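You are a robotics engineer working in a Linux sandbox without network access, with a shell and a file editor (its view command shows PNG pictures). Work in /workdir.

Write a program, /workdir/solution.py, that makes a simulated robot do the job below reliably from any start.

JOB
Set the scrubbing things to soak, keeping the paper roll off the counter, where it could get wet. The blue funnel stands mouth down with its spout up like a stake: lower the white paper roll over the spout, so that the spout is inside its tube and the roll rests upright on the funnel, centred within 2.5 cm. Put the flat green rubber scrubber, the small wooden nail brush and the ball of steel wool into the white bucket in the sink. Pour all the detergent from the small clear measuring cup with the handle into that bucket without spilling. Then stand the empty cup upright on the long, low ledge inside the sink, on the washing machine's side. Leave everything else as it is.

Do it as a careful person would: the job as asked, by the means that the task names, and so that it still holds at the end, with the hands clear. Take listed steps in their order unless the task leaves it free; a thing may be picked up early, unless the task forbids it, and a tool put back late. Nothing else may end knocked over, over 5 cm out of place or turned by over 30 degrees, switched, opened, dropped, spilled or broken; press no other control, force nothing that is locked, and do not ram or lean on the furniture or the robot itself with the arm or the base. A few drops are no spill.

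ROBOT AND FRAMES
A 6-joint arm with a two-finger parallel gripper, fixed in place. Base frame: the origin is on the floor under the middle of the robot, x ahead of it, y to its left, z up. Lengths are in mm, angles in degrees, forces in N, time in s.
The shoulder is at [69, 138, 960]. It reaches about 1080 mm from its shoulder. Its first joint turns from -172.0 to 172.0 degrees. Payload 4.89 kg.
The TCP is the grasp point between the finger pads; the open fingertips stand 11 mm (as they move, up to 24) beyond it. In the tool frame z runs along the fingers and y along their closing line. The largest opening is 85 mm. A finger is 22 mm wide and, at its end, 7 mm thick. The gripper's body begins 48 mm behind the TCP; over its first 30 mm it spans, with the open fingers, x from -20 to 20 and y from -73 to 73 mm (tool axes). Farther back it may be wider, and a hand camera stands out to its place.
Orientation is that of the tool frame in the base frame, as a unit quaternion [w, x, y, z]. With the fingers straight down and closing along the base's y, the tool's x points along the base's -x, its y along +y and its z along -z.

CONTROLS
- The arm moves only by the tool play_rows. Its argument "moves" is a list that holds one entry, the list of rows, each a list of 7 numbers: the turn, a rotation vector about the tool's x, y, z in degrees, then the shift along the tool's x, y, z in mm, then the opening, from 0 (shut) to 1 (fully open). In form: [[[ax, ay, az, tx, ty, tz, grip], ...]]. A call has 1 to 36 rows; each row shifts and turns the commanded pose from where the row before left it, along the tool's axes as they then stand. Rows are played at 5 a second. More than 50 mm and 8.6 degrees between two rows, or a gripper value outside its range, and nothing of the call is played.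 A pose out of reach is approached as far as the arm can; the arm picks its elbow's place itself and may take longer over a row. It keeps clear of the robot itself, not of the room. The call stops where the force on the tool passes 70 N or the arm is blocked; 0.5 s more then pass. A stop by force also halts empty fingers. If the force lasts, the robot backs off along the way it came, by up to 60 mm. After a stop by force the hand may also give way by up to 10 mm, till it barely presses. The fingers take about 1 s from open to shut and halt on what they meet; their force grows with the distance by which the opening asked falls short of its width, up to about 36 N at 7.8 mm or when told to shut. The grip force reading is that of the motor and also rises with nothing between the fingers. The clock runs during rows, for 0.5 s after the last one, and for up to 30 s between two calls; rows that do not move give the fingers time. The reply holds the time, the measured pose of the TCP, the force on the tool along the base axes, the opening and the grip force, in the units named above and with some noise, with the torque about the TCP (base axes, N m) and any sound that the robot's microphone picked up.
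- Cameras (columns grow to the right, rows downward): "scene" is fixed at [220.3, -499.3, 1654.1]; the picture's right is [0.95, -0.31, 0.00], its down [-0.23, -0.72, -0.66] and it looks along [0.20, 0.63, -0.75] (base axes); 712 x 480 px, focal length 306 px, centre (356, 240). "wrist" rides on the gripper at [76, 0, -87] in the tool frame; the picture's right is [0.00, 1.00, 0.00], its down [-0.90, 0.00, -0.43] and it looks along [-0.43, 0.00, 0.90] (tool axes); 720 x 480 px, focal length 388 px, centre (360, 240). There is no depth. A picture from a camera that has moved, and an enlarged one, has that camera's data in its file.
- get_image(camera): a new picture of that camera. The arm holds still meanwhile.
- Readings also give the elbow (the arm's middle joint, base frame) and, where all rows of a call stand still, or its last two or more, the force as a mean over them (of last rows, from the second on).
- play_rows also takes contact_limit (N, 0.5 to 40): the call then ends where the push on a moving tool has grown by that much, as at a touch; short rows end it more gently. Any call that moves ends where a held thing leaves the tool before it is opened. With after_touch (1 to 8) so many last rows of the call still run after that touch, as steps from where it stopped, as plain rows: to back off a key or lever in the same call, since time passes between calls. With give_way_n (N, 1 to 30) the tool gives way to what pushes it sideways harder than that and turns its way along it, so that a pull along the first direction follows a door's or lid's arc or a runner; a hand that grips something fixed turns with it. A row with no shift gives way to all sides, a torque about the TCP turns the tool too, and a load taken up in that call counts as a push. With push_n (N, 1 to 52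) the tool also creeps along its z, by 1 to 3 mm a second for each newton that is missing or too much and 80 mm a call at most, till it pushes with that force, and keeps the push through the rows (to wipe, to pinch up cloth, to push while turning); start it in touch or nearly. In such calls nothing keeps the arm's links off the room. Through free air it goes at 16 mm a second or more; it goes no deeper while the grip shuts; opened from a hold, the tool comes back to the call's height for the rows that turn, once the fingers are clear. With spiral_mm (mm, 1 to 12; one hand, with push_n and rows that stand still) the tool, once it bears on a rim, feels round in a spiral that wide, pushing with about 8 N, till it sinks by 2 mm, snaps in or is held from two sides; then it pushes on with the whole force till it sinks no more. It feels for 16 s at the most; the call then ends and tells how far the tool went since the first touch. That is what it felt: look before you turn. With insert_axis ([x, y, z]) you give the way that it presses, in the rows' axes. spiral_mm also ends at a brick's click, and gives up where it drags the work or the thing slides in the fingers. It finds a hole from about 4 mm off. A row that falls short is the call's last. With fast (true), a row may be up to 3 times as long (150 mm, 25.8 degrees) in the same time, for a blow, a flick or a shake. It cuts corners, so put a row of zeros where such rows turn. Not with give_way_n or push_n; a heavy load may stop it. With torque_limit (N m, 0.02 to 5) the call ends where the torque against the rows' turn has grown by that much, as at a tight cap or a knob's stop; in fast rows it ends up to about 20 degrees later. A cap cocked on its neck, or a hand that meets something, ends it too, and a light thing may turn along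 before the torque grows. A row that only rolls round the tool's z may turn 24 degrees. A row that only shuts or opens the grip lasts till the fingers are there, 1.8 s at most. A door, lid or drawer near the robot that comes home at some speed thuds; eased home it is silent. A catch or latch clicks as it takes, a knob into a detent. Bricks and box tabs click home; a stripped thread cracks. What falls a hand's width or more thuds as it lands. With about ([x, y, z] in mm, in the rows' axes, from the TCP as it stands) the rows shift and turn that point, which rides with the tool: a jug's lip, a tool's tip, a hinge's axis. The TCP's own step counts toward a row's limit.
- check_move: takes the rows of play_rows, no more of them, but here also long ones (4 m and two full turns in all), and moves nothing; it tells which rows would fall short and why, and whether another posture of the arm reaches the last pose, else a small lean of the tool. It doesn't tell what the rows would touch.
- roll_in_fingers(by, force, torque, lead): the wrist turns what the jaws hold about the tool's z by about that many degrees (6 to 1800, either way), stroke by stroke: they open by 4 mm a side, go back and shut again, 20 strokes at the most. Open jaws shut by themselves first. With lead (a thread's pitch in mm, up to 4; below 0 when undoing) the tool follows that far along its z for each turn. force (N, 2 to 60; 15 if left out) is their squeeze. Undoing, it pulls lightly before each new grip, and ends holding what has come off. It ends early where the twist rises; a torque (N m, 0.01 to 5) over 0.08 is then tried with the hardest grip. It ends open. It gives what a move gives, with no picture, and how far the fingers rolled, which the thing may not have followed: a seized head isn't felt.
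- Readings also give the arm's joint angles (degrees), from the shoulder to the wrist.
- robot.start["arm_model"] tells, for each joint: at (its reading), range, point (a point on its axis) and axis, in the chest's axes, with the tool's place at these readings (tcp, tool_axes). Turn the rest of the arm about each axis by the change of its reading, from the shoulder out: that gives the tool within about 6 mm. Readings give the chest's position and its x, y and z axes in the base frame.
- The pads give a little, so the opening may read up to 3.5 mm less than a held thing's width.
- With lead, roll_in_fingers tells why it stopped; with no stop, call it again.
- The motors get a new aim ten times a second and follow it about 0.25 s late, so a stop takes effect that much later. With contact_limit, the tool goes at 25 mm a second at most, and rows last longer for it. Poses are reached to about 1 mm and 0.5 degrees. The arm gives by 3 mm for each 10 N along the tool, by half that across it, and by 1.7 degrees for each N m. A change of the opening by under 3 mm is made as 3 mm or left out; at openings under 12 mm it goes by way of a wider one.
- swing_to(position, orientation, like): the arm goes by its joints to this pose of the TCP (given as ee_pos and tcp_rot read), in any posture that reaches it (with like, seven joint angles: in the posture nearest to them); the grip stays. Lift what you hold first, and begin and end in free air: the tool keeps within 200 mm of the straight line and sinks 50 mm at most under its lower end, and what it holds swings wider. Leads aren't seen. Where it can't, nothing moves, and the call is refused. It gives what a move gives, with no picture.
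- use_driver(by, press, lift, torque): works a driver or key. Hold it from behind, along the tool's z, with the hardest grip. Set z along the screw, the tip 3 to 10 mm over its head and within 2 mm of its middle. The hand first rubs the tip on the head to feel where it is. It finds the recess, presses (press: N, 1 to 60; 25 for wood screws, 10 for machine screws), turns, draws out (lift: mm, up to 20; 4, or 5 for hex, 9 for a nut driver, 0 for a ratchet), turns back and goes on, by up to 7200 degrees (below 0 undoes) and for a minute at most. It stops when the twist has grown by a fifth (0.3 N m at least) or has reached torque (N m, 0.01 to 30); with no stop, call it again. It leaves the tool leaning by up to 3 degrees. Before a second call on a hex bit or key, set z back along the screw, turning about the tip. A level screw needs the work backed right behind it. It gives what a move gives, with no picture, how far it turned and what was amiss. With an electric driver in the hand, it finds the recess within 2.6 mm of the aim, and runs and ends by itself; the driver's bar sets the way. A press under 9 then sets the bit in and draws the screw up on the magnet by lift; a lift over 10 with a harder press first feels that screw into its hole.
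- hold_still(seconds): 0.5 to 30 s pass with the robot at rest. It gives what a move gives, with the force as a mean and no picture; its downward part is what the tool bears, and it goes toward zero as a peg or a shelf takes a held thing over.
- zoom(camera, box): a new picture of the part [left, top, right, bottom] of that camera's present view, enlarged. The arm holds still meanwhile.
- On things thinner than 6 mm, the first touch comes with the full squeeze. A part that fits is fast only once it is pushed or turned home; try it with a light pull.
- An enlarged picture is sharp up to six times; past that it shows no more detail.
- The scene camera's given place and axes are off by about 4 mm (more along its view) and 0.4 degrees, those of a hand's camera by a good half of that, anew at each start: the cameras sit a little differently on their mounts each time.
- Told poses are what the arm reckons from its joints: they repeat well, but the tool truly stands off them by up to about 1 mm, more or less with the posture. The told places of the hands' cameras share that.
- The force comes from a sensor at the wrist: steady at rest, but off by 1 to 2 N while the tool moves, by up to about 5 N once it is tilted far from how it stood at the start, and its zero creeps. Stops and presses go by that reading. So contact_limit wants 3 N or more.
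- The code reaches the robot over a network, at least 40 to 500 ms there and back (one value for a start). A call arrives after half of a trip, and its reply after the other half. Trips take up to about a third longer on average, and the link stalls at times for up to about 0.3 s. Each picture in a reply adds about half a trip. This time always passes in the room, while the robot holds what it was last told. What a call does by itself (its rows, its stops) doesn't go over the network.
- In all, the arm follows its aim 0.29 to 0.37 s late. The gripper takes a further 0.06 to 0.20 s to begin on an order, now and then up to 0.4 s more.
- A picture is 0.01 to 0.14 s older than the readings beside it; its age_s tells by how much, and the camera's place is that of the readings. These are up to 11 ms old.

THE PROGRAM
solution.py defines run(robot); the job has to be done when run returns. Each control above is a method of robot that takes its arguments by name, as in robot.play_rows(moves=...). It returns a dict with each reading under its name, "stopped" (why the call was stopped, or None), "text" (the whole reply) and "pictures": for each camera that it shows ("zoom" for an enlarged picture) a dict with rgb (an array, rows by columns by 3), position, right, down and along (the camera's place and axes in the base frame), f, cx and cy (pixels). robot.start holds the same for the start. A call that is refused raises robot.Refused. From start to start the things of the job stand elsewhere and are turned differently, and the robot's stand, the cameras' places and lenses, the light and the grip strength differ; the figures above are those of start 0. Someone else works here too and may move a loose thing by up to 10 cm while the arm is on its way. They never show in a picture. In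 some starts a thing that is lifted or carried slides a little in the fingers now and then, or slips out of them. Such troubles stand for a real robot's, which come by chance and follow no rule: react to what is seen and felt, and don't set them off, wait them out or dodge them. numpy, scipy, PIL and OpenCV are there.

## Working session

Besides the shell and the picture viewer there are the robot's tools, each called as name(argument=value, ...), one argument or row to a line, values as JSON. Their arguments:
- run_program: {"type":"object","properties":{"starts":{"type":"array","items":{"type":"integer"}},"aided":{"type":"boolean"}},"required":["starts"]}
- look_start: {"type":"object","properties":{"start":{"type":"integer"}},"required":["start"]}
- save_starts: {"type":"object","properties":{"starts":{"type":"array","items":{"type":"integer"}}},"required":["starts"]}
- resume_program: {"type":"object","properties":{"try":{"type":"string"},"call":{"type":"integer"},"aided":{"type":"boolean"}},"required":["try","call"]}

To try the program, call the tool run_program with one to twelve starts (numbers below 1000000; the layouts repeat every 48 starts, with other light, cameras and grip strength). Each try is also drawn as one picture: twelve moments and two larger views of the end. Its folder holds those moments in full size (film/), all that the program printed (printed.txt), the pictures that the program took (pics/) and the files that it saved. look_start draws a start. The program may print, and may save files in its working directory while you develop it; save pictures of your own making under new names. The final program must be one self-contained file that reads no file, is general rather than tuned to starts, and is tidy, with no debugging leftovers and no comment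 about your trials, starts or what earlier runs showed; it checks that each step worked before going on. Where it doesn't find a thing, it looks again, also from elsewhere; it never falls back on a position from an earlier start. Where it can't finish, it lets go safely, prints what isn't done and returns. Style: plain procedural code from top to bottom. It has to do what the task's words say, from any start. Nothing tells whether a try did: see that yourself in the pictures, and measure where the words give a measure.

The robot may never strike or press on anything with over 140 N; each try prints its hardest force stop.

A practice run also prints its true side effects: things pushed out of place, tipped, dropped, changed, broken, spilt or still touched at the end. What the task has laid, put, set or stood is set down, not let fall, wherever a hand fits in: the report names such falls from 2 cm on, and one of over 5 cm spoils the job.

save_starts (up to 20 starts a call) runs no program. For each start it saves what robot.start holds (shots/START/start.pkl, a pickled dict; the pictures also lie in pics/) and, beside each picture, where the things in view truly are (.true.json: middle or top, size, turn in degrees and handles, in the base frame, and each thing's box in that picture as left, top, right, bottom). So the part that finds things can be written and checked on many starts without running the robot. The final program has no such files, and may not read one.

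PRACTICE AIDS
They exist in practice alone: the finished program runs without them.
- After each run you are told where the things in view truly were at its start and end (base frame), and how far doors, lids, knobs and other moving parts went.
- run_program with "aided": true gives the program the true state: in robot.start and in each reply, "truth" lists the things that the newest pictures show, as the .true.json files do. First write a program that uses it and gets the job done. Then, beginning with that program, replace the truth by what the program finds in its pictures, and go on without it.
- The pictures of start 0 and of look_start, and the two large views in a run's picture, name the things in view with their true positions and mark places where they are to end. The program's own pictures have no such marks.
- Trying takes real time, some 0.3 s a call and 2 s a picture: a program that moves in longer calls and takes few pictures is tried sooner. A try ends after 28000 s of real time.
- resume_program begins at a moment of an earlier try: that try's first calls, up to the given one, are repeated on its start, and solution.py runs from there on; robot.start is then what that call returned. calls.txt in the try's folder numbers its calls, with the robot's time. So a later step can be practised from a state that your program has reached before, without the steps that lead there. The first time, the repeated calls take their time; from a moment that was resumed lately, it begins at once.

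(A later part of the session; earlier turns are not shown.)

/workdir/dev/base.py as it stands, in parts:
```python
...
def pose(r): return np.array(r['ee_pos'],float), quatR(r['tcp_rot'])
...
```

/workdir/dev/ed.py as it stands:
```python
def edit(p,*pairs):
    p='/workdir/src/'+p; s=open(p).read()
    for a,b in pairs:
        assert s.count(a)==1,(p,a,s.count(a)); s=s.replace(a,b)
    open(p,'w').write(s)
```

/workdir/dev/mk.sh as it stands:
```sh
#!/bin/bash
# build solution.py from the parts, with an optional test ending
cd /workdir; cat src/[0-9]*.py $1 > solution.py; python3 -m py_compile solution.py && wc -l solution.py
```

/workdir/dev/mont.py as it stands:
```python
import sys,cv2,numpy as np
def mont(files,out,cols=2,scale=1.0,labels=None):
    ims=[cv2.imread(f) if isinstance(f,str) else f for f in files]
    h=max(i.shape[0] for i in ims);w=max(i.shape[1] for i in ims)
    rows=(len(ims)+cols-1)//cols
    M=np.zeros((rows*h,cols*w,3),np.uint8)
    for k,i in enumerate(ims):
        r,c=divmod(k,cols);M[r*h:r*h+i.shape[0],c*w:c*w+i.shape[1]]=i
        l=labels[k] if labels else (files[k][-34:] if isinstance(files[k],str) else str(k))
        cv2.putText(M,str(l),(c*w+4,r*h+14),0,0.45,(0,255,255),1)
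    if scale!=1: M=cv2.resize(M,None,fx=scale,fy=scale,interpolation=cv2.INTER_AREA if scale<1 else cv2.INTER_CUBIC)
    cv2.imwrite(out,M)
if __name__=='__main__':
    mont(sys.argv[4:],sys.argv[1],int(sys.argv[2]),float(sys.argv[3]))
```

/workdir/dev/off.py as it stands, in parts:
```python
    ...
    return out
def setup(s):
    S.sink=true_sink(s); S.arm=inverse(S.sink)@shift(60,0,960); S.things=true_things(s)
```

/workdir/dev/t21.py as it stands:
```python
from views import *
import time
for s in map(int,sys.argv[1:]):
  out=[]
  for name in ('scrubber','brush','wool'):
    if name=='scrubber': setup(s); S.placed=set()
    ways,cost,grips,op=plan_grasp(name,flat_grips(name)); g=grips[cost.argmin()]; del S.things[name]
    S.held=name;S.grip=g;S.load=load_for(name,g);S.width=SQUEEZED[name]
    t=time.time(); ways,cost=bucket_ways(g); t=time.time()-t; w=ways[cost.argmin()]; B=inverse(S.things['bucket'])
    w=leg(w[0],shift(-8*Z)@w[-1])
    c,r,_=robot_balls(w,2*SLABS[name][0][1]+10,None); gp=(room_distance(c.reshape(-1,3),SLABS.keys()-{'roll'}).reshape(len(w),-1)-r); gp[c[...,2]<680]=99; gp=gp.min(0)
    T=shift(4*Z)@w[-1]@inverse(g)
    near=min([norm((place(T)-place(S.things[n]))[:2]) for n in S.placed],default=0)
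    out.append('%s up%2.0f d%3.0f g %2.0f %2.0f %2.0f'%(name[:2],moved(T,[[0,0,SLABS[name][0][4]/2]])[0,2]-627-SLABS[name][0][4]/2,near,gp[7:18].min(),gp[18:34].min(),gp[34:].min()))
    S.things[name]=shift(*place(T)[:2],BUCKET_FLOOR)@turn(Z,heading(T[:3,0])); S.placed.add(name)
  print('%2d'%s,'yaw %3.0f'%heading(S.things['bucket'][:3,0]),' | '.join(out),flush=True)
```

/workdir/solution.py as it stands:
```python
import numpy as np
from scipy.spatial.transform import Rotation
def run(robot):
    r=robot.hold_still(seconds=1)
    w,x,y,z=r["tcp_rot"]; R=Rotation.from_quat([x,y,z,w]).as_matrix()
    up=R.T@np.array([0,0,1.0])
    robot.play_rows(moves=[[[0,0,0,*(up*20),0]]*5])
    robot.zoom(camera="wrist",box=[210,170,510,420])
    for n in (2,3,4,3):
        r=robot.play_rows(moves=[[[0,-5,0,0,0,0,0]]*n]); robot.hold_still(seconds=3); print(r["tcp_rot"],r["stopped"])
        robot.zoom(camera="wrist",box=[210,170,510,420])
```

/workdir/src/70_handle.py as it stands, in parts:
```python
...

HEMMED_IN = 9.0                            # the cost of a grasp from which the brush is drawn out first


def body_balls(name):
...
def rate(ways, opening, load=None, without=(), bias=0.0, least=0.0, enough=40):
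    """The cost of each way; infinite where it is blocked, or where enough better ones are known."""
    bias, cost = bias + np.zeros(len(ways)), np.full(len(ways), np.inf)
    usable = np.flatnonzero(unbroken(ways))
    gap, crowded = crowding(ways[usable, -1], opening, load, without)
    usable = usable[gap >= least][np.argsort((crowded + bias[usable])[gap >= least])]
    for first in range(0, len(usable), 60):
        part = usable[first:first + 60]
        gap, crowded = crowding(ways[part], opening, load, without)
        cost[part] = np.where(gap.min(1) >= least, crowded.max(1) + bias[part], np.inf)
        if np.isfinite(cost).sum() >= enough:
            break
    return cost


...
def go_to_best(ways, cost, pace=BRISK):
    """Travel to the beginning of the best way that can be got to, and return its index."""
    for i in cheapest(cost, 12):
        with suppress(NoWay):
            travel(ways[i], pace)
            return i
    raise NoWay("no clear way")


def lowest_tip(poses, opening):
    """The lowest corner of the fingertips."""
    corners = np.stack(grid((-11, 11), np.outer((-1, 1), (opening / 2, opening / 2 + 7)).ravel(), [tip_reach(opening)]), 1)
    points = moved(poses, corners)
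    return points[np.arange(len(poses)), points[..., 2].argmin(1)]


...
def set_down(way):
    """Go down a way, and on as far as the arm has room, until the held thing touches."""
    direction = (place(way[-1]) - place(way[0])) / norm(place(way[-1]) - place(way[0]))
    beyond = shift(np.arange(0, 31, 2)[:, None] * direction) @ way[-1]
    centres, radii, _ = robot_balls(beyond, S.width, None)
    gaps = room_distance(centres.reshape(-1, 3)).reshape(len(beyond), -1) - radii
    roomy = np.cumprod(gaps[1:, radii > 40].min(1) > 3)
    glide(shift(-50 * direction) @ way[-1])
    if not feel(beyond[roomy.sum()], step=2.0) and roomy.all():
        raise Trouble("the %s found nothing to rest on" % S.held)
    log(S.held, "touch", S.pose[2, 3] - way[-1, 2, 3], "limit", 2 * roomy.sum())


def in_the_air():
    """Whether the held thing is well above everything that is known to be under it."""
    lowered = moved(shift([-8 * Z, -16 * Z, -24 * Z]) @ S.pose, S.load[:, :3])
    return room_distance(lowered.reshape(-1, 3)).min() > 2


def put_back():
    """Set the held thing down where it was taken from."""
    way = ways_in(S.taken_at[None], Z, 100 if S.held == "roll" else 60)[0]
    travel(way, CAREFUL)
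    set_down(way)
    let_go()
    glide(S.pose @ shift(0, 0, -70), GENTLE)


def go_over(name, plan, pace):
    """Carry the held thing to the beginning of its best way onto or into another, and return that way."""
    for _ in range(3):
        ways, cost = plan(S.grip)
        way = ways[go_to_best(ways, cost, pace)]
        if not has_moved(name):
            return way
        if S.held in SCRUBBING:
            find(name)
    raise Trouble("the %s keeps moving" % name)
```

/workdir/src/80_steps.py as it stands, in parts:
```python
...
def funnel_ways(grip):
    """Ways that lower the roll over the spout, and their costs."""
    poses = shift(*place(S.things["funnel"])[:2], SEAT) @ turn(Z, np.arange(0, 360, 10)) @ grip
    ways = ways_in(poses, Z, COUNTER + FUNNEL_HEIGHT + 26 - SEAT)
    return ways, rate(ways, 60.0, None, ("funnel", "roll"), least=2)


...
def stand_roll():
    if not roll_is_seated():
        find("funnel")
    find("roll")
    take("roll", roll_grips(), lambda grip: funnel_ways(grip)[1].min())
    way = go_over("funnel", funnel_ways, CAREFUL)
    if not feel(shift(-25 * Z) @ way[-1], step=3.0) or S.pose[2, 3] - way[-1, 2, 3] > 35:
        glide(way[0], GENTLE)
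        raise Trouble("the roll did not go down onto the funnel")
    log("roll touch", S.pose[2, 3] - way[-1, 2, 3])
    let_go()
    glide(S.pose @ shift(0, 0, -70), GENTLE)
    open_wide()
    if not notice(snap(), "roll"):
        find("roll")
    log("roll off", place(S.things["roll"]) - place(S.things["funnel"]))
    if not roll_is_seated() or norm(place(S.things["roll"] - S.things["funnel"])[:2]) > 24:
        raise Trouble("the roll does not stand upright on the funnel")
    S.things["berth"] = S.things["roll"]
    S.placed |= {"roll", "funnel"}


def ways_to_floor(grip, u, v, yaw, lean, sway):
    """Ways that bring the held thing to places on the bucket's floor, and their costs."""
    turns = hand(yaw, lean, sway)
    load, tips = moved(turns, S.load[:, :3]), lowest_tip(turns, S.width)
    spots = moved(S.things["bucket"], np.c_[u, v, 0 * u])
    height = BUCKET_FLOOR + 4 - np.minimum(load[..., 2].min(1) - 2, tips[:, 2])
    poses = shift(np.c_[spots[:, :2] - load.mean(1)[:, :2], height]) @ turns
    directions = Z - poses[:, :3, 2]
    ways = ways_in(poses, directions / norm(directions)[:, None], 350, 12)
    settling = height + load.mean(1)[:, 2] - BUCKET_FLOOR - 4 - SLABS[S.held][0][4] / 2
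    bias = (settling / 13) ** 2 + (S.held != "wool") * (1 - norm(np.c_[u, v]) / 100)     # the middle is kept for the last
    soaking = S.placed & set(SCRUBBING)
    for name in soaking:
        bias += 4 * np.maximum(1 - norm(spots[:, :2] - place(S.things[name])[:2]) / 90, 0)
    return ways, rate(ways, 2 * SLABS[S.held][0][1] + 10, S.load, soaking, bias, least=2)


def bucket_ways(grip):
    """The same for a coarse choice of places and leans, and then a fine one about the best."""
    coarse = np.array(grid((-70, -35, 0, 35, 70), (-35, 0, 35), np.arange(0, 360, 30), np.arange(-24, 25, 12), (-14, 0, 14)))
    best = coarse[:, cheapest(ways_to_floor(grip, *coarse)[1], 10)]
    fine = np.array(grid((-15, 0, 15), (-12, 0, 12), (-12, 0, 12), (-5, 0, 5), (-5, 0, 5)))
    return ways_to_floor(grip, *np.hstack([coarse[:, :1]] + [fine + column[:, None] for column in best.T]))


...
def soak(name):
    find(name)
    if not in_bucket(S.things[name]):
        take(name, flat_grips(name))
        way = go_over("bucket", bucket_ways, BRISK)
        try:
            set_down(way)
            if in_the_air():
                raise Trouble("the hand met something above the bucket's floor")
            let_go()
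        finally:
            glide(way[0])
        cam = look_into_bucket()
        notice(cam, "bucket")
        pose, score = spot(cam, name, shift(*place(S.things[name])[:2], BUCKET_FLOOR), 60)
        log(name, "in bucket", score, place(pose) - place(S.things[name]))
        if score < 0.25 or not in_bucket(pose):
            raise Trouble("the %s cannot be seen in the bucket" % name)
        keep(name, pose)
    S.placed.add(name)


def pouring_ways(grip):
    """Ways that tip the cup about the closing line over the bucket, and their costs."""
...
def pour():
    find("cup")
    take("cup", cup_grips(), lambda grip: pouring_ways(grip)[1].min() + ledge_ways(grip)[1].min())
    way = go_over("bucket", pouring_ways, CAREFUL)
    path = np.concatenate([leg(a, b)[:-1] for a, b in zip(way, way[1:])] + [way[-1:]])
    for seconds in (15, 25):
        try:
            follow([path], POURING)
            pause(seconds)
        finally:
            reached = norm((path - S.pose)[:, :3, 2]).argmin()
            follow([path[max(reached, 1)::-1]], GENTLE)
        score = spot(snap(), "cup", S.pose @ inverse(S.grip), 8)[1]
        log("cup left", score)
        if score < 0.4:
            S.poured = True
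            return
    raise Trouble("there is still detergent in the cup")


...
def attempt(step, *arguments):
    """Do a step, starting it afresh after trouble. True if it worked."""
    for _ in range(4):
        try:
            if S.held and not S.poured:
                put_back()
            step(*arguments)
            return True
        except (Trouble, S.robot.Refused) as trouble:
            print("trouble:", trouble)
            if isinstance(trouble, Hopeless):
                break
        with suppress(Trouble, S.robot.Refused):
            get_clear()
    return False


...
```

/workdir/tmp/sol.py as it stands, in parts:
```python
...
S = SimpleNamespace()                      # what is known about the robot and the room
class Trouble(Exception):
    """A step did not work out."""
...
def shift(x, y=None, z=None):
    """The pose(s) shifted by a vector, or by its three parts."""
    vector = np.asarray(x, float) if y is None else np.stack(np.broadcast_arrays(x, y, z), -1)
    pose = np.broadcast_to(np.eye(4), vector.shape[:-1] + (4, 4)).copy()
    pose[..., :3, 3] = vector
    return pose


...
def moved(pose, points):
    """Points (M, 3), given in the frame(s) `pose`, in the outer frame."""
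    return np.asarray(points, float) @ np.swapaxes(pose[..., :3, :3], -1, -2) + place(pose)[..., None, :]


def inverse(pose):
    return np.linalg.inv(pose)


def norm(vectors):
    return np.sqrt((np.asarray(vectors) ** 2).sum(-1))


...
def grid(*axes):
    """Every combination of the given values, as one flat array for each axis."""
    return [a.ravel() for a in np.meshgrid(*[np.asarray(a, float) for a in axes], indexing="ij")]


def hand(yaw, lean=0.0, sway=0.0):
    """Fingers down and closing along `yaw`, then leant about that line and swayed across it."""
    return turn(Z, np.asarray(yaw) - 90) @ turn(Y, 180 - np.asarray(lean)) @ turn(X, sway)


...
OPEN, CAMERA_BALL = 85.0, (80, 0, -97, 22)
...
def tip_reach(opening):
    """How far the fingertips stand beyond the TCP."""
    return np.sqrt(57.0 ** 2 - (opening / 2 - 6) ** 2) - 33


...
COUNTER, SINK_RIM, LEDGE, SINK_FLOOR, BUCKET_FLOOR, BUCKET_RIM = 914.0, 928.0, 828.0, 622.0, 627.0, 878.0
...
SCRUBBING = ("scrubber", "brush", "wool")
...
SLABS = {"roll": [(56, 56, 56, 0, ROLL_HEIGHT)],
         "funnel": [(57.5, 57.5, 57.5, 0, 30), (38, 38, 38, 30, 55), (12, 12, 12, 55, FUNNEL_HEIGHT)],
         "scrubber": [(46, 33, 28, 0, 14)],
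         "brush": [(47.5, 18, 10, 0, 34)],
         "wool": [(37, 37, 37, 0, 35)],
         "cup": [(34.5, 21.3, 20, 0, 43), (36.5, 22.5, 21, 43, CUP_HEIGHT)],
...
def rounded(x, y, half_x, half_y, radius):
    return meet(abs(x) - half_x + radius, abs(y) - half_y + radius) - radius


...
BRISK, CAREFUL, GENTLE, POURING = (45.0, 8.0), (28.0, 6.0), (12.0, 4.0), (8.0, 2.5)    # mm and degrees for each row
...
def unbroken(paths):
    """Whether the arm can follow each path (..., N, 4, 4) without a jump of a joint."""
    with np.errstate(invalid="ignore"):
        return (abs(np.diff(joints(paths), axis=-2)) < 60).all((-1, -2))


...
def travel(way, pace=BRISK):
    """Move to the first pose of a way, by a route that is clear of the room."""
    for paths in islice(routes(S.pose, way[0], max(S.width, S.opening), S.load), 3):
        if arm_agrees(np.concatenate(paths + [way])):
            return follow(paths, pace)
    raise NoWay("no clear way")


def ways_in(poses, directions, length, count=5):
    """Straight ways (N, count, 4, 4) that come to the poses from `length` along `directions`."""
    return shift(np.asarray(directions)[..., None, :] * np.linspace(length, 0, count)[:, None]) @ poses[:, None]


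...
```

```bash
cd /workdir/dev; python3 - <<'E'
import cv2,glob
from mont import mont
fs=sorted(glob.glob('../runs/030_start2/pics/*_zoom.png')); print(fs)
mont([cv2.imread(f) for f in fs],'../tmp/m.png',3,.7)
E
```

```text
['../runs/030_start2/pics/160_zoom.png', '../runs/030_start2/pics/164_zoom.png', '../runs/030_start2/pics/167_zoom.png', '../runs/030_start2/pics/170_zoom.png', '../runs/030_start2/pics/173_zoom.png']
```

View /workdir/tmp/m.png

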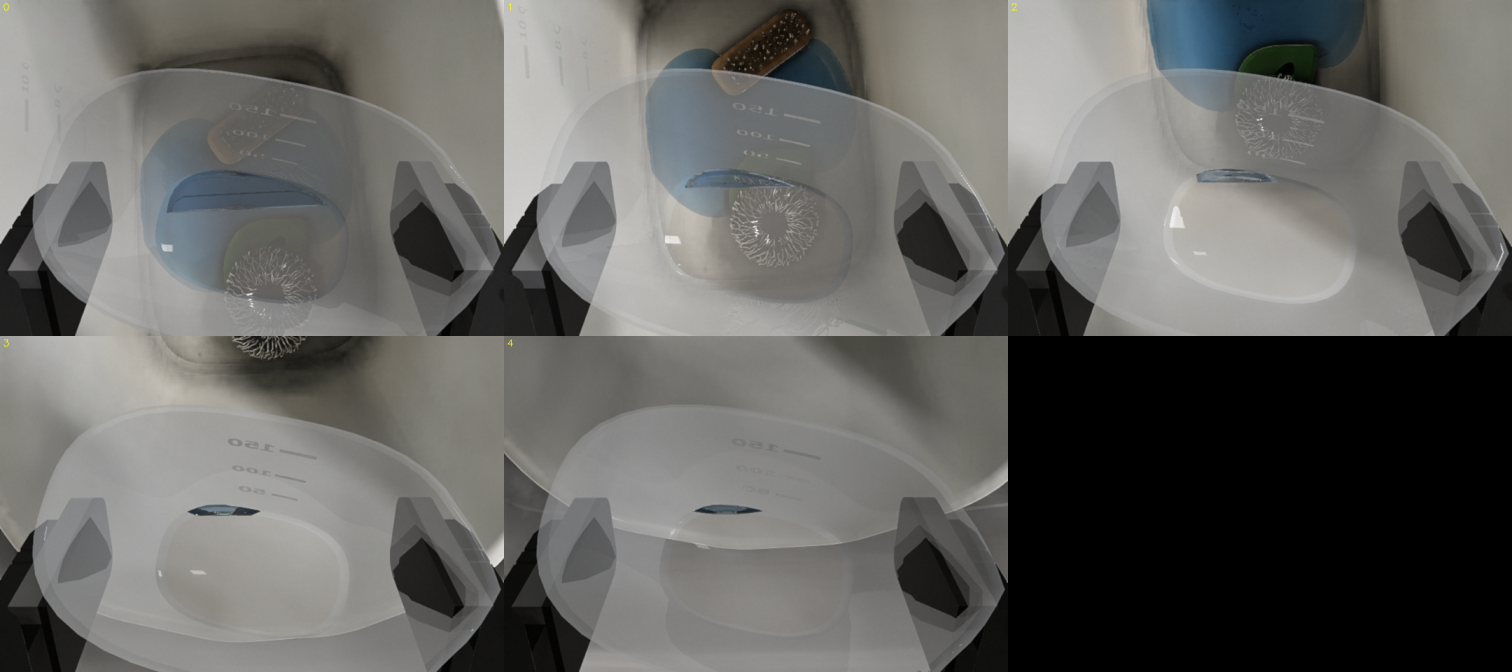

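```bash
cd /workdir/dev; python3 - <<'E'
from ed import edit
s=open('../src/80_steps.py').read()
h=open('../src/70_handle.py').read()
edit('80_steps.py',
("for seconds in (15, 25):","for seconds in (6, 15):"),
(s[s.index('def ways_to_floor'):s.index('def bucket_ways')],'''def pile(points, margin):
    """How high the things in the bucket may lie under each group of points (N, M, 3)."""
    height = np.zeros(len(points))
    for name in S.placed & set(SCRUBBING):
        half_x, half_y, radius, _, top = SLABS[name][0]
        u, v, _ = np.moveaxis(moved(inverse(S.things[name]), points), -1, 0)
        height += top * (rounded(u, v, half_x, half_y, radius).min(1) < margin)
    return height


def ways_to_floor(u, v, yaw, lean, sway):
    """Ways that bring the held thing to places on the bucket's floor, and their costs."""
    turns = hand(yaw, lean, sway)
    load, tips = moved(turns, S.load[:, :3]), lowest_tip(turns, S.width)
    spots = moved(S.things["bucket"], np.c_[u, v, 0 * u])
    poses = shift(spots - load.mean(1) * [1, 1, 0]) @ turns
    under = moved(poses, S.load[:, :3])
    height = pile(under, -8) - np.minimum(load[..., 2].min(1) - 2, tips[:, 2])
    directions = Z - poses[:, :3, 2]
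    ways = ways_in(shift(0, 0, BUCKET_FLOOR + 4 + height) @ poses, directions / norm(directions)[:, None], 350, 12)
    settling = height + load.mean(1)[:, 2] - SLABS[S.held][0][4] / 2
    bias = (settling / 15) ** 2 + (pile(under, 8) / 14) ** 2 / 2 - (S.held != "wool") * norm(np.c_[u, v]) / 100
    return ways, rate(ways, 2 * SLABS[S.held][0][1] + 10, S.load, SCRUBBING, bias, least=2)


'''),
("def bucket_ways(grip):","def bucket_ways():"),("ways_to_floor(grip, *coarse)","ways_to_floor(*coarse)"),("ways_to_floor(grip, *np","ways_to_floor(*np"),
('''            set_down(way)
            if in_the_air():
                raise''','''            if set_down(way) > BUCKET_FLOOR + pile(moved(S.pose[None], S.load[:, :3]), 20)[0] + 26:
                raise'''),
('''    set_down(way)
    if in_the_air():
        raise Trouble("the cup met''','''    if set_down(way) > LEDGE + 32:
        raise Trouble("the cup met'''),
('go_over("funnel", funnel_ways, CAREFUL)','go_over("funnel", lambda: funnel_ways(S.grip), CAREFUL)'),
('go_over("bucket", pouring_ways, CAREFUL)','go_over("bucket", lambda: pouring_ways(S.grip), CAREFUL)'),
('''    for _ in range(4):
        try:
            if S.held and not''','''    S.failed, S.chosen = [], []
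    for _ in range(4):
        try:
            if S.held and not'''),
('''            print("trouble:", trouble)
''','''            print("trouble:", trouble)
            S.failed += S.chosen[-1:]
'''))
edit('70_handle.py',
(h[h.index('def in_the_air'):h.index('def put_back')],''),
('''until the held thing touches."""''','''until the held thing touches.
    Returns the height of its lowest point."""'''),
('''"limit", 2 * roomy.sum())
''','''"limit", 2 * roomy.sum())
    return moved(S.pose, S.load[:, :3])[:, 2].min()
'''),
("ways, cost = plan(S.grip)","ways, cost = plan()"),
('''    usable = np.flatnonzero(unbroken(ways))
''','''    for pose in S.failed:                                    # what went wrong once is not tried first again
        bias += 4 * np.maximum(1 - norm(moved(ways[:, -1], HAND_MARKS) - moved(pose, HAND_MARKS)).max(1) / 80, 0)
    usable = np.flatnonzero(unbroken(ways))
'''),
('''            travel(ways[i], pace)
''','''            travel(ways[i], pace)
            S.chosen.append(ways[i, -1])
'''),
("drawn out first\n","drawn out first\nHAND_MARKS = [(0, 0, 0), CAMERA_BALL[:3]]  # two points by which poses of the hand are compared\n"))
E
sed -i 's/^def setup(s):/def setup(s):\n    S.failed=[]/' off.py; sed -i 's/bucket_ways(g)/bucket_ways()/' t21.py t8.py
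sed -i "s/out.append('%s up%2.0f d%3.0f g/out.append('%s up%2.0f p%2.0f g/; s/,near,gp/,pile(moved(w[-1:],S.load[:,:3]),3)[0],gp/" t21.py
export OMP_NUM_THREADS=1; (python3 t21.py $(seq 0 17) > ../tmp/a.txt &  python3 t21.py $(seq 18 35) > ../tmp/b.txt; wait); cat ../tmp/a.txt ../tmp/b.txt | sed 's/yaw -84//'
```

```text
 0  sc up 5 p 0 g 14 16 18 | br up 8 p 0 g 20 23 15 | wo up 6 p 0 g 17 18 13
 1  sc up 9 p 0 g 19 20 15 | br up 5 p14 g 14 19 12 | wo up16 p 0 g  8 10 11
 2  sc up10 p 0 g 12 10 12 | br up17 p14 g 12 17 12 | wo up21 p14 g  9 11 12
 3  sc up 9 p 0 g 24 20 15 | br up 6 p 0 g 15 14 18 | wo up19 p14 g 25 19 11
 4  sc up 4 p 0 g 13 17 13 | br up17 p14 g 19 20 15 | wo up14 p14 g 12 12 17
 5  sc up 2 p 0 g 17 16 11 | br up 5 p14 g 12 15 11 | wo up10 p 0 g 13 12 13
 6  sc up 5 p 0 g 13 16 18 | br up 1 p 0 g 15 22 12 | wo up11 p14 g 19 20 13
 7  sc up 9 p 0 g 16 20 15 | br up 5 p 0 g 11 16 15 | wo up21 p14 g 16 20 11
 8  sc up 5 p 0 g 12 16 18 | br up 8 p 0 g 19 23 15 | wo up19 p14 g 17 16 14
 9  sc up12 p 0 g 10 13 14 | br up21 p14 g 13 21 13 | wo up18 p14 g  8  9 14
10  sc up 9 p 0 g 18 20 15 | br up 5 p14 g 14 19 12 | wo up15 p 0 g 10 16 15
11 yaw  -1 sc up15 p 0 g  4  0  6 | br up23 p14 g 12  9 11 | wo up25 p14 g  1  4  5
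12  sc up 5 p 0 g 13 16 18 | br up 7 p 0 g 19 16 13 | wo up19 p14 g 15 17 14
13  sc up 5 p 0 g 14 16 18 | br up14 p 0 g 23 27 15 | wo up18 p14 g 21 17 12
14  sc up 5 p 0 g 11 16 18 | br up10 p 0 g 12 15 13 | wo up18 p14 g 13 15 15
15  sc up 9 p 0 g 17 12 17 | br up17 p14 g 17 20 15 | wo up16 p 0 g  8 15  8
16  sc up 9 p 0 g 19 20 15 | br up 5 p14 g 14 19 12 | wo up12 p 0 g  7 10 12
17  sc up 9 p 0 g 16 20 15 | br up 6 p 0 g 14 14 11 | wo up22 p14 g 18 29 15
18  sc up 5 p 0 g 16 16 18 | br up 8 p 0 g 21 23 15 | wo up 0 p 0 g 17 12 11
19  sc up 7 p 0 g 18 13 11 | br up 6 p 0 g 31 23 10 | wo up10 p 0 g 20 14 19
20  sc up19 p 0 g 11 11 20 | br up31 p14 g 24 16  9 | wo up23 p14 g  9 11 11
21  sc up 9 p 0 g 24 20 15 | br up 2 p14 g 13 11 11 | wo up14 p 0 g 13 16 19
22  sc up 5 p 0 g 14 16 18 | br up 6 p 0 g 21 26 16 | wo up 6 p 0 g 16 18 13
23  sc up 9 p 0 g 13 12 17 | br up10 p14 g 11 20  9 | wo up10 p 0 g  7  9  5
24  sc up 9 p 0 g 16 20 15 | br up 5 p14 g 12 19 12 | wo up18 p 0 g 16 13 14
25  sc up 5 p 0 g 19 16 18 | br up 2 p 0 g 16 11 12 | wo up18 p14 g 17 15 12
26  sc up 9 p 0 g 21 20 15 | br up 6 p 0 g 12 16 13 | wo up19 p14 g 16 18 11
27  sc up15 p 0 g 10 18 13 | br up10 p 0 g 18 15 16 | wo up22 p14 g 13 18 11
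28  sc up 9 p 0 g 15 19 15 | br up 6 p 0 g 16 16  7 | wo up20 p14 g 16 15 19
29  sc up 5 p 0 g 17 16 18 | br up 8 p 0 g 12 14 11 | wo up13 p 0 g 19 16 10
30  sc up 9 p 0 g 14 12 17 | br up 7 p 0 g 15 13  9 | wo up22 p14 g 19 22 16
31  sc up 9 p 0 g 24 20 15 | br up 0 p 0 g 15 14 12 | wo up20 p14 g 19 23 10
32  sc up 9 p 0 g 18 20 14 | br up 7 p14 g 17 17 10 | wo up13 p 0 g 15 15 15
33  sc up 2 p 0 g 17 16 11 | br up 5 p14 g 12 15 11 | wo up 3 p 0 g 14 11  7
34  sc up 5 p 0 g 14 16 18 | br up 4 p 0 g 16 14 10 | wo up18 p14 g 22 17 12
35  sc up 9 p 0 g 18 12 17 | br up17 p14 g 16 20 15 | wo up19 p 0 g 10  8 11
```

```bash
cd /workdir/dev; python3 - <<'E'
from ed import edit
edit('70_handle.py',('''def lowest_tip(poses, opening):
    """The lowest corner of the fingertips."""
    corners = np.stack(grid((-11, 11), np.outer((-1, 1), (opening / 2, opening / 2 + 7)).ravel(), [tip_reach(opening)]), 1)
    points = moved(poses, corners)
''','''def tip_corners(opening):
    return np.stack(grid((-11, 11), np.outer((-1, 1), (opening / 2, opening / 2 + 7)).ravel(), [tip_reach(opening)]), 1)


def lowest_tip(poses, opening):
    """The lowest corner of the fingertips."""
    points = moved(poses, tip_corners(opening))
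'''))
edit('80_steps.py',("    under = moved(poses, S.load[:, :3])\n","    under = moved(poses, np.vstack([S.load[:, :3], tip_corners(S.width)]))\n"))
E
./mk.sh
```

```text
1341 solution.py
```

run_program(
  starts=[59,15,12,27,30,9],
)

```text
start 59: the program ran to its end; ended at 396 s after 150 calls; force stops 0; side effects: none; picture: runs/031_start59/film.png
truly, at the start (base frame, mm): kitchen roll middle [171.0, -564.0, 1029.0], turned 129.0 degrees; funnel middle [443.0, -788.0, 976.0], turned -103.0 degrees; silicone scrubber middle [904.0, -347.0, 935.0], turned -135.0 degrees; bucket middle [559.0, -329.0, 751.0], turned -46.0 degrees; nail brush middle [653.0, 91.0, 931.0], turned 57.0 degrees; steel scourer middle [699.0, -11.0, 931.0], turned 177.0 degrees; measuring cup middle [866.0, -122.0, 957.0], turned -178.0 degrees; sink ledge top [348.0, -501.0, 828.0], turned -135.0 degrees; soil level dial middle [90.0, -732.0, 1024.0], turned to 76.0 degrees (shut 0.0, open 114.0); hand soap pump middle [452.0, -614.0, 976.0], slid to -0.0 (shut 0.0, open 9.0)
truly, at the end (base frame, mm): kitchen roll middle [443.0, -783.0, 1085.0], turned -103.0 degrees; funnel middle [441.0, -790.0, 976.0], turned -103.0 degrees; silicone scrubber middle [514.0, -289.0, 633.0], turned -55.0 degrees; bucket middle [559.0, -329.0, 751.0], turned -46.0 degrees; nail brush middle [487.0, -279.0, 656.0], turned 74.0 degrees; steel scourer middle [551.0, -275.0, 657.0], turned 178.0 degrees; measuring cup middle [360.0, -495.0, 871.0], turned -1.0 degrees; sink ledge top [348.0, -501.0, 828.0], turned -135.0 degrees; swivel spout middle [708.0, -443.0, 1019.0], turned to 35.5 degrees (shut -35.0, open 60.0); night light middle [880.0, -59.0, 1216.0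], turned -45.0 degrees; bucket handle middle [653.0, -427.0, 886.0], turned to -0.0 degrees (shut 0.0, open 164.0); cold tap handle middle [744.0, -496.0, 969.0], turned to 0.0 degrees (shut 0.0, open 80.0); outlet test button middle [888.0, -50.0, 1168.0], slid to -0.0 (shut 0.0, open 2.0)
truly, parts that move: soil level dial turns from 0 (shut) to 114 (open) degrees: 76 at the start, 76 to 76 on the way, 76 at the end; hand soap pump slides from 0 (shut) to 9 (open) mm: -0 at the start, -0 to -0 on the way, -0 at the end; castile soap pump slides from 0 (shut) to 9 (open) mm: -0 at the start, -0 to -0 on the way, -0 at the end; swivel spout turns from -35 (shut) to 60 (open) degrees: 35.5 at the start, 35.5 to 35.5 on the way, 35.5 at the end; cold tap handle turns from 0 (shut) to 80 (open) degrees: 0 at the start, 0 to 0 on the way, 0 at the end; bucket handle turns from 0 (shut) to 164 (open) degrees: -0 at the start, -0 to -0 on the way, -0 at the end; hot tap handle turns from 0 (shut) to 80 (open) degrees: 0 at the start, 0 to 0 on the way, 0 at the end; outlet test button slides from 0 (shut) to 2 (open) mm: -0 at the start, -0 to -0 on the way, -0 at the end
  . roll touch 8.0
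  . roll off [-1 -5 55]
  . scrubber touch -3.0 limit 8
  . scrubber in bucket 0.94 [ -3   3 -30]
  ! 182.6 stopped in row 9: the held thing left the tool; the commanded pose is now the measured one
trouble: the brush slipped out of the fingers
  . brush touch -6.0 limit 8
  . brush in bucket 0.9 [ -3   0 -15]
  . wool touch -6.0 limit 6
  . wool in bucket 0.46 [ -2   8 -29]
  . cup left 0.0
  . cup touch -8.0 limit 30
  . cup stands 0.74 0.72 0.75

start 15: the program ran to its end; ended at 660 s after 271 calls; force stops 0; side effects: none; picture: runs/031_start15/film.png
truly, at the start (base frame, mm): kitchen roll middle [687.0, -4.0, 1029.0], turned -141.0 degrees; funnel middle [961.0, 288.0, 976.0], turned -169.0 degrees; silicone scrubber middle [488.0, 763.0, 935.0], turned -45.0 degrees; bucket middle [469.0, 454.0, 751.0], turned -39.0 degrees; nail brush middle [79.0, 481.0, 931.0], turned 13.0 degrees; steel scourer middle [234.0, 699.0, 931.0], turned -101.0 degrees; measuring cup middle [342.0, 782.0, 957.0], turned -40.0 degrees; sink ledge top [642.0, 207.0, 828.0], turned -45.0 degrees; night light middle [200.0, 738.0, 1216.0], turned 45.0 degrees
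truly, at the end (base frame, mm): kitchen roll middle [966.0, 291.0, 1086.0], turned -151.0 degrees; funnel middle [966.0, 291.0, 976.0], turned -169.0 degrees; silicone scrubber middle [411.0, 451.0, 633.0], turned -160.0 degrees; bucket middle [469.0, 454.0, 751.0], turned -39.0 degrees; nail brush middle [406.0, 522.0, 652.0], turned 123.0 degrees; steel scourer middle [475.0, 433.0, 643.0], turned 31.0 degrees; measuring cup middle [668.0, 241.0, 871.0], turned -179.0 degrees; sink ledge top [642.0, 207.0, 828.0], turned -45.0 degrees; swivel spout middle [584.0, 567.0, 1019.0], turned to 35.5 degrees (shut -35.0, open 60.0); bucket handle middle [575.0, 368.0, 886.0], turned to -0.0 degrees (shut 0.0, open 164.0); night light middle [200.0, 738.0, 1216.0], turned 45.0 degrees; cold tap handle middle [637.0, 602.0, 969.0], turned to 0.0 degrees (shut 0.0, open 80.0)
truly, parts that move: hand soap pump slides from 0 (shut) to 9 (open) mm: -0 at the start, -0 to -0 on the way, -0 at the end; castile soap pump slides from 0 (shut) to 9 (open) mm: -0 at the start, -0 to -0 on the way, -0 at the end; swivel spout turns from -35 (shut) to 60 (open) degrees: 35.5 at the start, 35.5 to 35.5 on the way, 35.5 at the end; cold tap handle turns from 0 (shut) to 80 (open) degrees: 0 at the start, 0 to 0 on the way, 0 at the end; bucket handle turns from 0 (shut) to 164 (open) degrees: -0 at the start, -0 to -0 on the way, -0 at the end; hot tap handle turns from 0 (shut) to 80 (open) degrees: 0 at the start, 0 to 0 on the way, 0 at the end; soil level dial turns from 0 (shut) to 114 (open) degrees: 76 at the start, 76 to 76 on the way, 76 at the end; wash temperature dial turns from 0 (shut) to 114 (open) degrees: 76 at the start, 76 to 76 on the way, 76 at the end
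trouble: the roll did not go down onto the funnel
  . roll touch 16.0 limit 30
trouble: the hand cannot be set on the roll
trouble: the hand cannot be set on the roll
  . roll touch 9.0
  . roll off [-6  4 55]
  . scrubber touch -3.0 limit 18
  . scrubber in bucket 0.94 [  0  -1 -11]
  . brush touch -2.0 limit 30
  . brush in bucket 0.9 [  5   8 -20]
trouble: the wool is not between the fingers
  . wool touch 2.0 limit 14
  . wool in bucket 0.56 [  4   1 -19]
  . cup left 0.0
  . cup touch -5.0 limit 26
  . cup stands 0.77 0.77 0.77

start 12: the program ran to its end; ended at 365 s after 148 calls; force stops 0; side effects: none; picture: runs/031_start12/film.png
truly, at the start (base frame, mm): kitchen roll middle [248.0, -726.0, 1029.0], turned 22.0 degrees; funnel middle [416.0, -836.0, 976.0], turned 60.0 degrees; silicone scrubber middle [904.0, -417.0, 935.0], turned -135.0 degrees; bucket middle [605.0, -389.0, 751.0], turned -129.0 degrees; nail brush middle [683.0, 26.0, 931.0], turned 117.0 degrees; steel scourer middle [801.0, -115.0, 931.0], turned -153.0 degrees; measuring cup middle [883.0, -254.0, 957.0], turned 46.0 degrees; sink ledge top [348.0, -571.0, 828.0], turned -135.0 degrees
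truly, at the end (base frame, mm): kitchen roll middle [414.0, -848.0, 1086.0], turned 126.0 degrees; funnel middle [417.0, -836.0, 976.0], turned 60.0 degrees; silicone scrubber middle [557.0, -380.0, 633.0], turned 112.0 degrees; bucket middle [605.0, -389.0, 751.0], turned -129.0 degrees; nail brush middle [644.0, -313.0, 643.0], turned 95.0 degrees; steel scourer middle [592.0, -413.0, 655.0], turned -9.0 degrees; measuring cup middle [359.0, -564.0, 871.0], turned 179.0 degrees; sink ledge top [348.0, -571.0, 828.0], turned -135.0 degrees; swivel spout middle [709.0, -514.0, 1019.0], turned to 35.5 degrees (shut -35.0, open 60.0); bucket handle middle [519.0, -495.0, 886.0], turned to -0.0 degrees (shut 0.0, open 164.0); night light middle [880.0, -130.0, 1216.0], turned -45.0 degrees; cold tap handle middle [744.0, -567.0, 969.0], turned to 0.0 degrees (shut 0.0, open 80.0); outlet test button middle [888.0, -120.0, 1168.0], slid to -0.0 (shut 0.0, open 2.0); hand soap pump middle [483.0, -684.0, 976.0], slid to -0.0 (shut 0.0, open 9.0)
truly, parts that move: hand soap pump slides from 0 (shut) to 9 (open) mm: -0 at the start, -0 to -0 on the way, -0 at the end; castile soap pump slides from 0 (shut) to 9 (open) mm: -0 at the start, -0 to -0 on the way, -0 at the end; swivel spout turns from -35 (shut) to 60 (open) degrees: 35.5 at the start, 35.5 to 35.5 on the way, 35.5 at the end; cold tap handle turns from 0 (shut) to 80 (open) degrees: 0 at the start, 0 to 0 on the way, 0 at the end; bucket handle turns from 0 (shut) to 164 (open) degrees: -0 at the start, -0 to -0 on the way, -0 at the end; hot tap handle turns from 0 (shut) to 80 (open) degrees: 0 at the start, 0 to 0 on the way, 0 at the end; outlet test button slides from 0 (shut) to 2 (open) mm: -0 at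 the start, -0 to -0 on the way, -0 at the end; soil level dial turns from 0 (shut) to 114 (open) degrees: 76 at the start, 76 to 76 on the way, 76 at the end
  . roll touch 7.0
  . roll off [16 -3 55]
  . scrubber touch -5.0 limit 18
  . scrubber in bucket 0.94 [ 0  1 -5]
  . brush touch -5.0 limit 16
  . brush in bucket 0.91 [ 4  2 -1]
  . wool touch -2.0 limit 24
  . wool in bucket 0.57 [  5  -1 -22]
  . cup left 0.0
  . cup touch -5.0 limit 30
  . cup stands 0.76 0.3 0.76

start 27: the program ran to its end; ended at 432 s after 167 calls; force stops 0; side effects: none; picture: runs/031_start27/film.png
truly, at the start (base frame, mm): kitchen roll middle [58.0, -738.0, 1029.0], turned -90.0 degrees; funnel middle [200.0, -875.0, 976.0], turned 130.0 degrees; silicone scrubber middle [834.0, -559.0, 935.0], turned -135.0 degrees; bucket middle [536.0, -528.0, 751.0], turned -129.0 degrees; nail brush middle [600.0, -105.0, 931.0], turned -39.0 degrees; steel scourer middle [656.0, -252.0, 931.0], turned -61.0 degrees; measuring cup middle [825.0, -403.0, 957.0], turned 43.0 degrees; sink ledge top [277.0, -713.0, 828.0], turned -135.0 degrees
truly, at the end (base frame, mm): kitchen roll middle [206.0, -884.0, 1085.0], turned 10.0 degrees; funnel middle [199.0, -876.0, 976.0], turned 130.0 degrees; silicone scrubber middle [564.0, -469.0, 633.0], turned 112.0 degrees; bucket middle [536.0, -528.0, 751.0], turned -129.0 degrees; nail brush middle [543.0, -429.0, 657.0], turned 79.0 degrees; steel scourer middle [517.0, -523.0, 643.0], turned 154.0 degrees; measuring cup middle [288.0, -708.0, 871.0], turned -179.0 degrees; sink ledge top [277.0, -713.0, 828.0], turned -135.0 degrees; swivel spout middle [638.0, -655.0, 1019.0], turned to 35.5 degrees (shut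 -35.0, open 60.0); bucket handle middle [450.0, -634.0, 886.0], turned to -0.0 degrees (shut 0.0, open 164.0); night light middle [809.0, -271.0, 1216.0], turned -45.0 degrees; cold tap handle middle [673.0, -708.0, 969.0], turned to 0.0 degrees (shut 0.0, open 80.0); hand soap pump middle [414.0, -823.0, 976.0], slid to -0.0 (shut 0.0, open 9.0); outlet test button middle [817.0, -262.0, 1168.0], slid to -0.0 (shut 0.0, open 2.0)
truly, parts that move: hand soap pump slides from 0 (shut) to 9 (open) mm: -0 at the start, -0 to -0 on the way, -0 at the end; swivel spout turns from -35 (shut) to 60 (open) degrees: 35.5 at the start, 35.5 to 35.5 on the way, 35.5 at the end; cold tap handle turns from 0 (shut) to 80 (open) degrees: 0 at the start, 0 to 0 on the way, 0 at the end; bucket handle turns from 0 (shut) to 164 (open) degrees: -0 at the start, -0 to -0 on the way, -0 at the end; hot tap handle turns from 0 (shut) to 80 (open) degrees: 0 at the start, 0 to 0 on the way, 0 at the end; castile soap pump slides from 0 (shut) to 9 (open) mm: -0 at the start, -0 to -0 on the way, -0 at the end; outlet test button slides from 0 (shut) to 2 (open) mm: -0 at the start, -0 to -0 on the way, -0 at the end; soil level dial turns from 0 (shut) to 114 (open) degrees: 76 at the start, 76 to 76 on the way, 76 at the end
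  . roll touch 9.0
  . roll off [ 2 -1 55]
  . scrubber touch 0.19 limit 16
  . scrubber in bucket 0.95 [ -3  -1 -19]
  . brush touch -5.0 limit 24
  . brush in bucket 0.58 [ -7  14 -14]
  . wool touch -4.0 limit 10
  . wool in bucket 0.63 [ -5  -8 -12]
  . cup left 0.0
  . cup touch -10.0 limit 30
  . cup stands 0.75 0.77 0.75

start 30: the program ran to its end; ended at 647 s after 274 calls; force stops 0; side effects: kitchen roll was dropped, not set down; kitchen roll was let fall 5 cm into its place; picture: runs/031_start30/film.png
truly, at the start (base frame, mm): kitchen roll middle [-1.0, -579.0, 1029.0], turned 149.0 degrees; funnel middle [283.0, -871.0, 976.0], turned -126.0 degrees; silicone scrubber middle [798.0, -453.0, 935.0], turned -135.0 degrees; bucket middle [499.0, -424.0, 751.0], turned -129.0 degrees; nail brush middle [582.0, -19.0, 931.0], turned -36.0 degrees; steel scourer middle [718.0, -173.0, 931.0], turned 150.0 degrees; measuring cup middle [883.0, -341.0, 957.0], turned 9.0 degrees; sink ledge top [242.0, -607.0, 828.0], turned -135.0 degrees; swivel spout middle [603.0, -549.0, 1019.0], turned to 35.5 degrees (shut -35.0, open 60.0); bucket handle middle [413.0, -530.0, 886.0], turned to -0.0 degrees (shut 0.0, open 164.0)
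truly, at the end (base frame, mm): kitchen roll middle [250.0, -865.0, 1084.0], turned -28.0 degrees; funnel middle [255.0, -854.0, 976.0], turned -120.0 degrees; silicone scrubber middle [486.0, -359.0, 633.0], turned 60.0 degrees; bucket middle [499.0, -423.0, 751.0], turned -129.0 degrees; nail brush middle [448.0, -457.0, 644.0], turned 7.0 degrees; steel scourer middle [524.0, -356.0, 657.0], turned -148.0 degrees; measuring cup middle [252.0, -602.0, 871.0], turned -165.0 degrees; sink ledge top [242.0, -607.0, 828.0], turned -135.0 degrees; swivel spout middle [603.0, -549.0, 1019.0], turned to 35.5 degrees (shut -35.0, open 60.0); bucket handle middle [413.0, -529.0, 886.0], turned to -0.0 degrees (shut 0.0, open 164.0); night light middle [774.0, -165.0, 1216.0], turned -45.0 degrees; cold tap handle middle [638.0, -602.0, 969.0], turned to 0.0 degrees (shut 0.0, open 80.0); hand soap pump middle [378.0, -718.0, 976.0], slid to -0.0 (shut 0.0, open 9.0); outlet test button middle [782.0, -156.0, 1168.0], slid to -0.0 (shut 0.0, open 2.0)
truly, parts that move: swivel spout turns from -35 (shut) to 60 (open) degrees: 35.5 at the start, 35.5 to 35.5 on the way, 35.5 at the end; bucket handle turns from 0 (shut) to 164 (open) degrees: -0 at the start, -0 to -0 on the way, -0 at the end; hand soap pump slides from 0 (shut) to 9 (open) mm: -0 at the start, -0 to -0 on the way, -0 at the end; castile soap pump slides from 0 (shut) to 9 (open) mm: -0 at the start, -0 to -0 on the way, -0 at the end; cold tap handle turns from 0 (shut) to 80 (open) degrees: 0 at the start, 0 to 0 on the way, 0 at the end; hot tap handle turns from 0 (shut) to 80 (open) degrees: 0 at the start, 0 to 0 on the way, 0 at the end; outlet test button slides from 0 (shut) to 2 (open) mm: -0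 at the start, -0 to -0 on the way, -0 at the end; soil level dial turns from 0 (shut) to 114 (open) degrees: 76 at the start, 76 to 76 on the way, 76 at the end
trouble: the roll did not go down onto the funnel
  . roll touch 17.0 limit 30
  . roll touch 22.0
  . roll off [ -3 -24  55]
trouble: the roll does not stand upright on the funnel
  ! 180.3 stopped in row 12: the held thing left the tool; the commanded pose is now the measured one
trouble: the roll slipped out of the fingers
trouble: the funnel is nowhere to be seen
not done: stand the roll on the funnel
  . scrubber touch -5.0 limit 20
  . scrubber in bucket 0.92 [ 1  2 -9]
  . brush touch -10.0 limit 22
  . brush in bucket 0.58 [-10 -11 -14]
  . wool touch -3.0 limit 30
  . wool in bucket 0.55 [  3  -4 -23]
  . cup left 0.0
  . cup touch -10.0 limit 30
  . cup stands 0.74 0.29 0.73

start 9: the program ran to its end; ended at 423 s after 164 calls; force stops 0; side effects: measuring cup is still touched; picture: runs/031_start9/film.png
truly, at the start (base frame, mm): kitchen roll middle [47.0, -682.0, 1029.0], turned -50.0 degrees; funnel middle [189.0, -865.0, 976.0], turned -44.0 degrees; silicone scrubber middle [834.0, -559.0, 935.0], turned -135.0 degrees; bucket middle [504.0, -532.0, 751.0], turned -129.0 degrees; nail brush middle [590.0, -121.0, 931.0], turned 46.0 degrees; steel scourer middle [642.0, -191.0, 931.0], turned -58.0 degrees; measuring cup middle [853.0, -442.0, 957.0], turned -88.0 degrees; sink ledge top [277.0, -713.0, 828.0], turned -135.0 degrees
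truly, at the end (base frame, mm): kitchen roll middle [178.0, -860.0, 1086.0], turned -21.0 degrees; funnel middle [190.0, -866.0, 976.0], turned -44.0 degrees; silicone scrubber middle [544.0, -484.0, 633.0], turned 108.0 degrees; bucket middle [504.0, -532.0, 751.0], turned -129.0 degrees; nail brush middle [551.0, -461.0, 656.0], turned 46.0 degrees; steel scourer middle [447.0, -502.0, 643.0], turned -75.0 degrees; measuring cup middle [852.0, -442.0, 957.0], turned -75.0 degrees; sink ledge top [277.0, -713.0, 828.0], turned -135.0 degrees; hot tap handle middle [752.0, -628.0, 969.0], turned to 0.0 degrees (shut 0.0, open 80.0); night light middle [809.0, -271.0, 1216.0], turned -45.0 degrees; swivel spout middle [638.0, -655.0, 1019.0], turned to 35.5 degrees (shut -35.0, open 60.0); cold tap handle middle [673.0, -708.0, 969.0], turned to 0.0 degrees (shut 0.0, open 80.0)
truly, parts that move: hand soap pump slides from 0 (shut) to 9 (open) mm: -0 at the start, -0 to -0 on the way, -0 at the end; swivel spout turns from -35 (shut) to 60 (open) degrees: 35.5 at the start, 35.5 to 35.5 on the way, 35.5 at the end; cold tap handle turns from 0 (shut) to 80 (open) degrees: 0 at the start, 0 to 0 on the way, 0 at the end; bucket handle turns from 0 (shut) to 164 (open) degrees: -0 at the start, -0 to -0 on the way, -0 at the end; hot tap handle turns from 0 (shut) to 80 (open) degrees: 0 at the start, 0 to 0 on the way, 0 at the end; castile soap pump slides from 0 (shut) to 9 (open) mm: -0 at the start, -0 to -0 on the way, -0 at the end; soil level dial turns from 0 (shut) to 114 (open) degrees: 76 at the start, 76 to 76 on the way, 76 at the end; wash temperature dial turns from 0 (shut) to 114 (open) degrees: 76 at the start, 76 to 76 on the way, 76 at the end
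  ! 67.8 stopped in row 8: the held thing left the tool; the commanded pose is now the measured one
trouble: the roll slipped out of the fingers
trouble: the roll did not go down onto the funnel
  . roll touch 7.0 limit 30
  . roll touch 9.0
  . roll off [-2 -7 55]
  . scrubber touch -1.0 limit 12
  . scrubber in bucket 0.95 [ -6  -1 -14]
  . brush touch -6.0 limit 22
  . brush in bucket 0.91 [ -5   1 -20]
  . wool touch -4.0 limit 12
  . wool in bucket 0.55 [ -3  -7 -22]
trouble: no clear way
trouble: no clear way
trouble: no clear way
trouble: no clear way
not done: pour the detergent into the bucket
trouble: no clear way
trouble: no clear way
trouble: no clear way
trouble: no clear way
not done: stand the cup on the ledge
```

```bash
cd /workdir/dev; cat > calls.py <<'E'
import sys
L=[l.split() for l in open(f'/workdir/runs/{sys.argv[1]}/calls.txt') if l[0].isdigit()]
a,b=int(sys.argv[2]),int(sys.argv[3])
print(' '.join('%s:%s@%.0f'%(l[0],l[3][0],float(l[1])) for l in L if a<=int(l[0])<=b))
E
cat > pics.py <<'E'
import sys,glob,cv2,os
from mont import mont
fs=sorted(glob.glob(f'/workdir/runs/{sys.argv[1]}/pics/*.png')); a,b=int(sys.argv[2]),int(sys.argv[3])
fs=fs[a:b]; print([os.path.basename(f)[:-4] for f in fs])
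mont([cv2.resize(cv2.imread(f),(720,480)) for f in fs],'/workdir/tmp/m.png',int(sys.argv[4]) if len(sys.argv)>4 else 3,float(sys.argv[5]) if len(sys.argv)>5 else .65)
E
python3 calls.py 031_start30 0 100; ls ../runs/031_start30/film; python3 pics.py 031_start30 6 21
```

```text
1:c@1 2:p@4 3:g@4 4:c@6 5:p@8 6:g@9 7:c@11 8:p@14 9:g@14 10:g@23 11:c@23 12:p@28 13:g@28 14:c@29 15:p@33 16:g@33 17:c@34 18:p@39 19:p@45 20:g@45 21:p@47 22:p@48 23:p@52 24:p@54 25:p@57 26:c@58 27:p@64 28:p@67 29:g@67 30:p@69 31:h@70 32:p@72 33:p@74 34:c@74 35:p@80 36:p@82 37:p@87 38:h@88 39:p@89 40:p@92 41:p@94 42:c@94 43:p@97 44:g@97 45:c@98 46:p@106 47:p@108 48:g@108 49:c@109 50:p@111 51:g@111 52:p@113 53:p@115 54:p@118 55:p@120 56:p@123 57:c@124 58:p@130 59:p@137 60:g@137 61:p@144 62:h@145 63:p@146 64:p@149 65:p@150 66:g@151 67:p@152 68:p@155 69:c@155 70:p@157 71:g@157 72:c@158 73:p@163 74:p@168 75:g@168 76:p@170 77:p@172 78:p@175 79:p@177 80:p@180 81:h@182 82:p@183 83:p@185 84:c@185 85:p@192 86:g@192 87:c@193 88:p@194 89:g@194 90:c@195 91:p@198 92:g@198 93:c@199 94:p@201 95:g@202 96:c@202 97:p@205 98:g@205 99:c@206 100:p@209
00_0s.png
01_39s.png
02_64s.png
03_98s.png
04_137s.png
05_172s.png
06_237s.png
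07_289s.png
08_410s.png
09_519s.png
10_583s.png
11_647s.png
['015_wrist', '019_wrist', '026_wrist', '038_scene', '057_wrist', '063_wrist', '066_wrist', '079_scene', '086_wrist', '092_wrist', '097_wrist', '111_wrist', '114_wrist', '117_wrist', '120_wrist']
```

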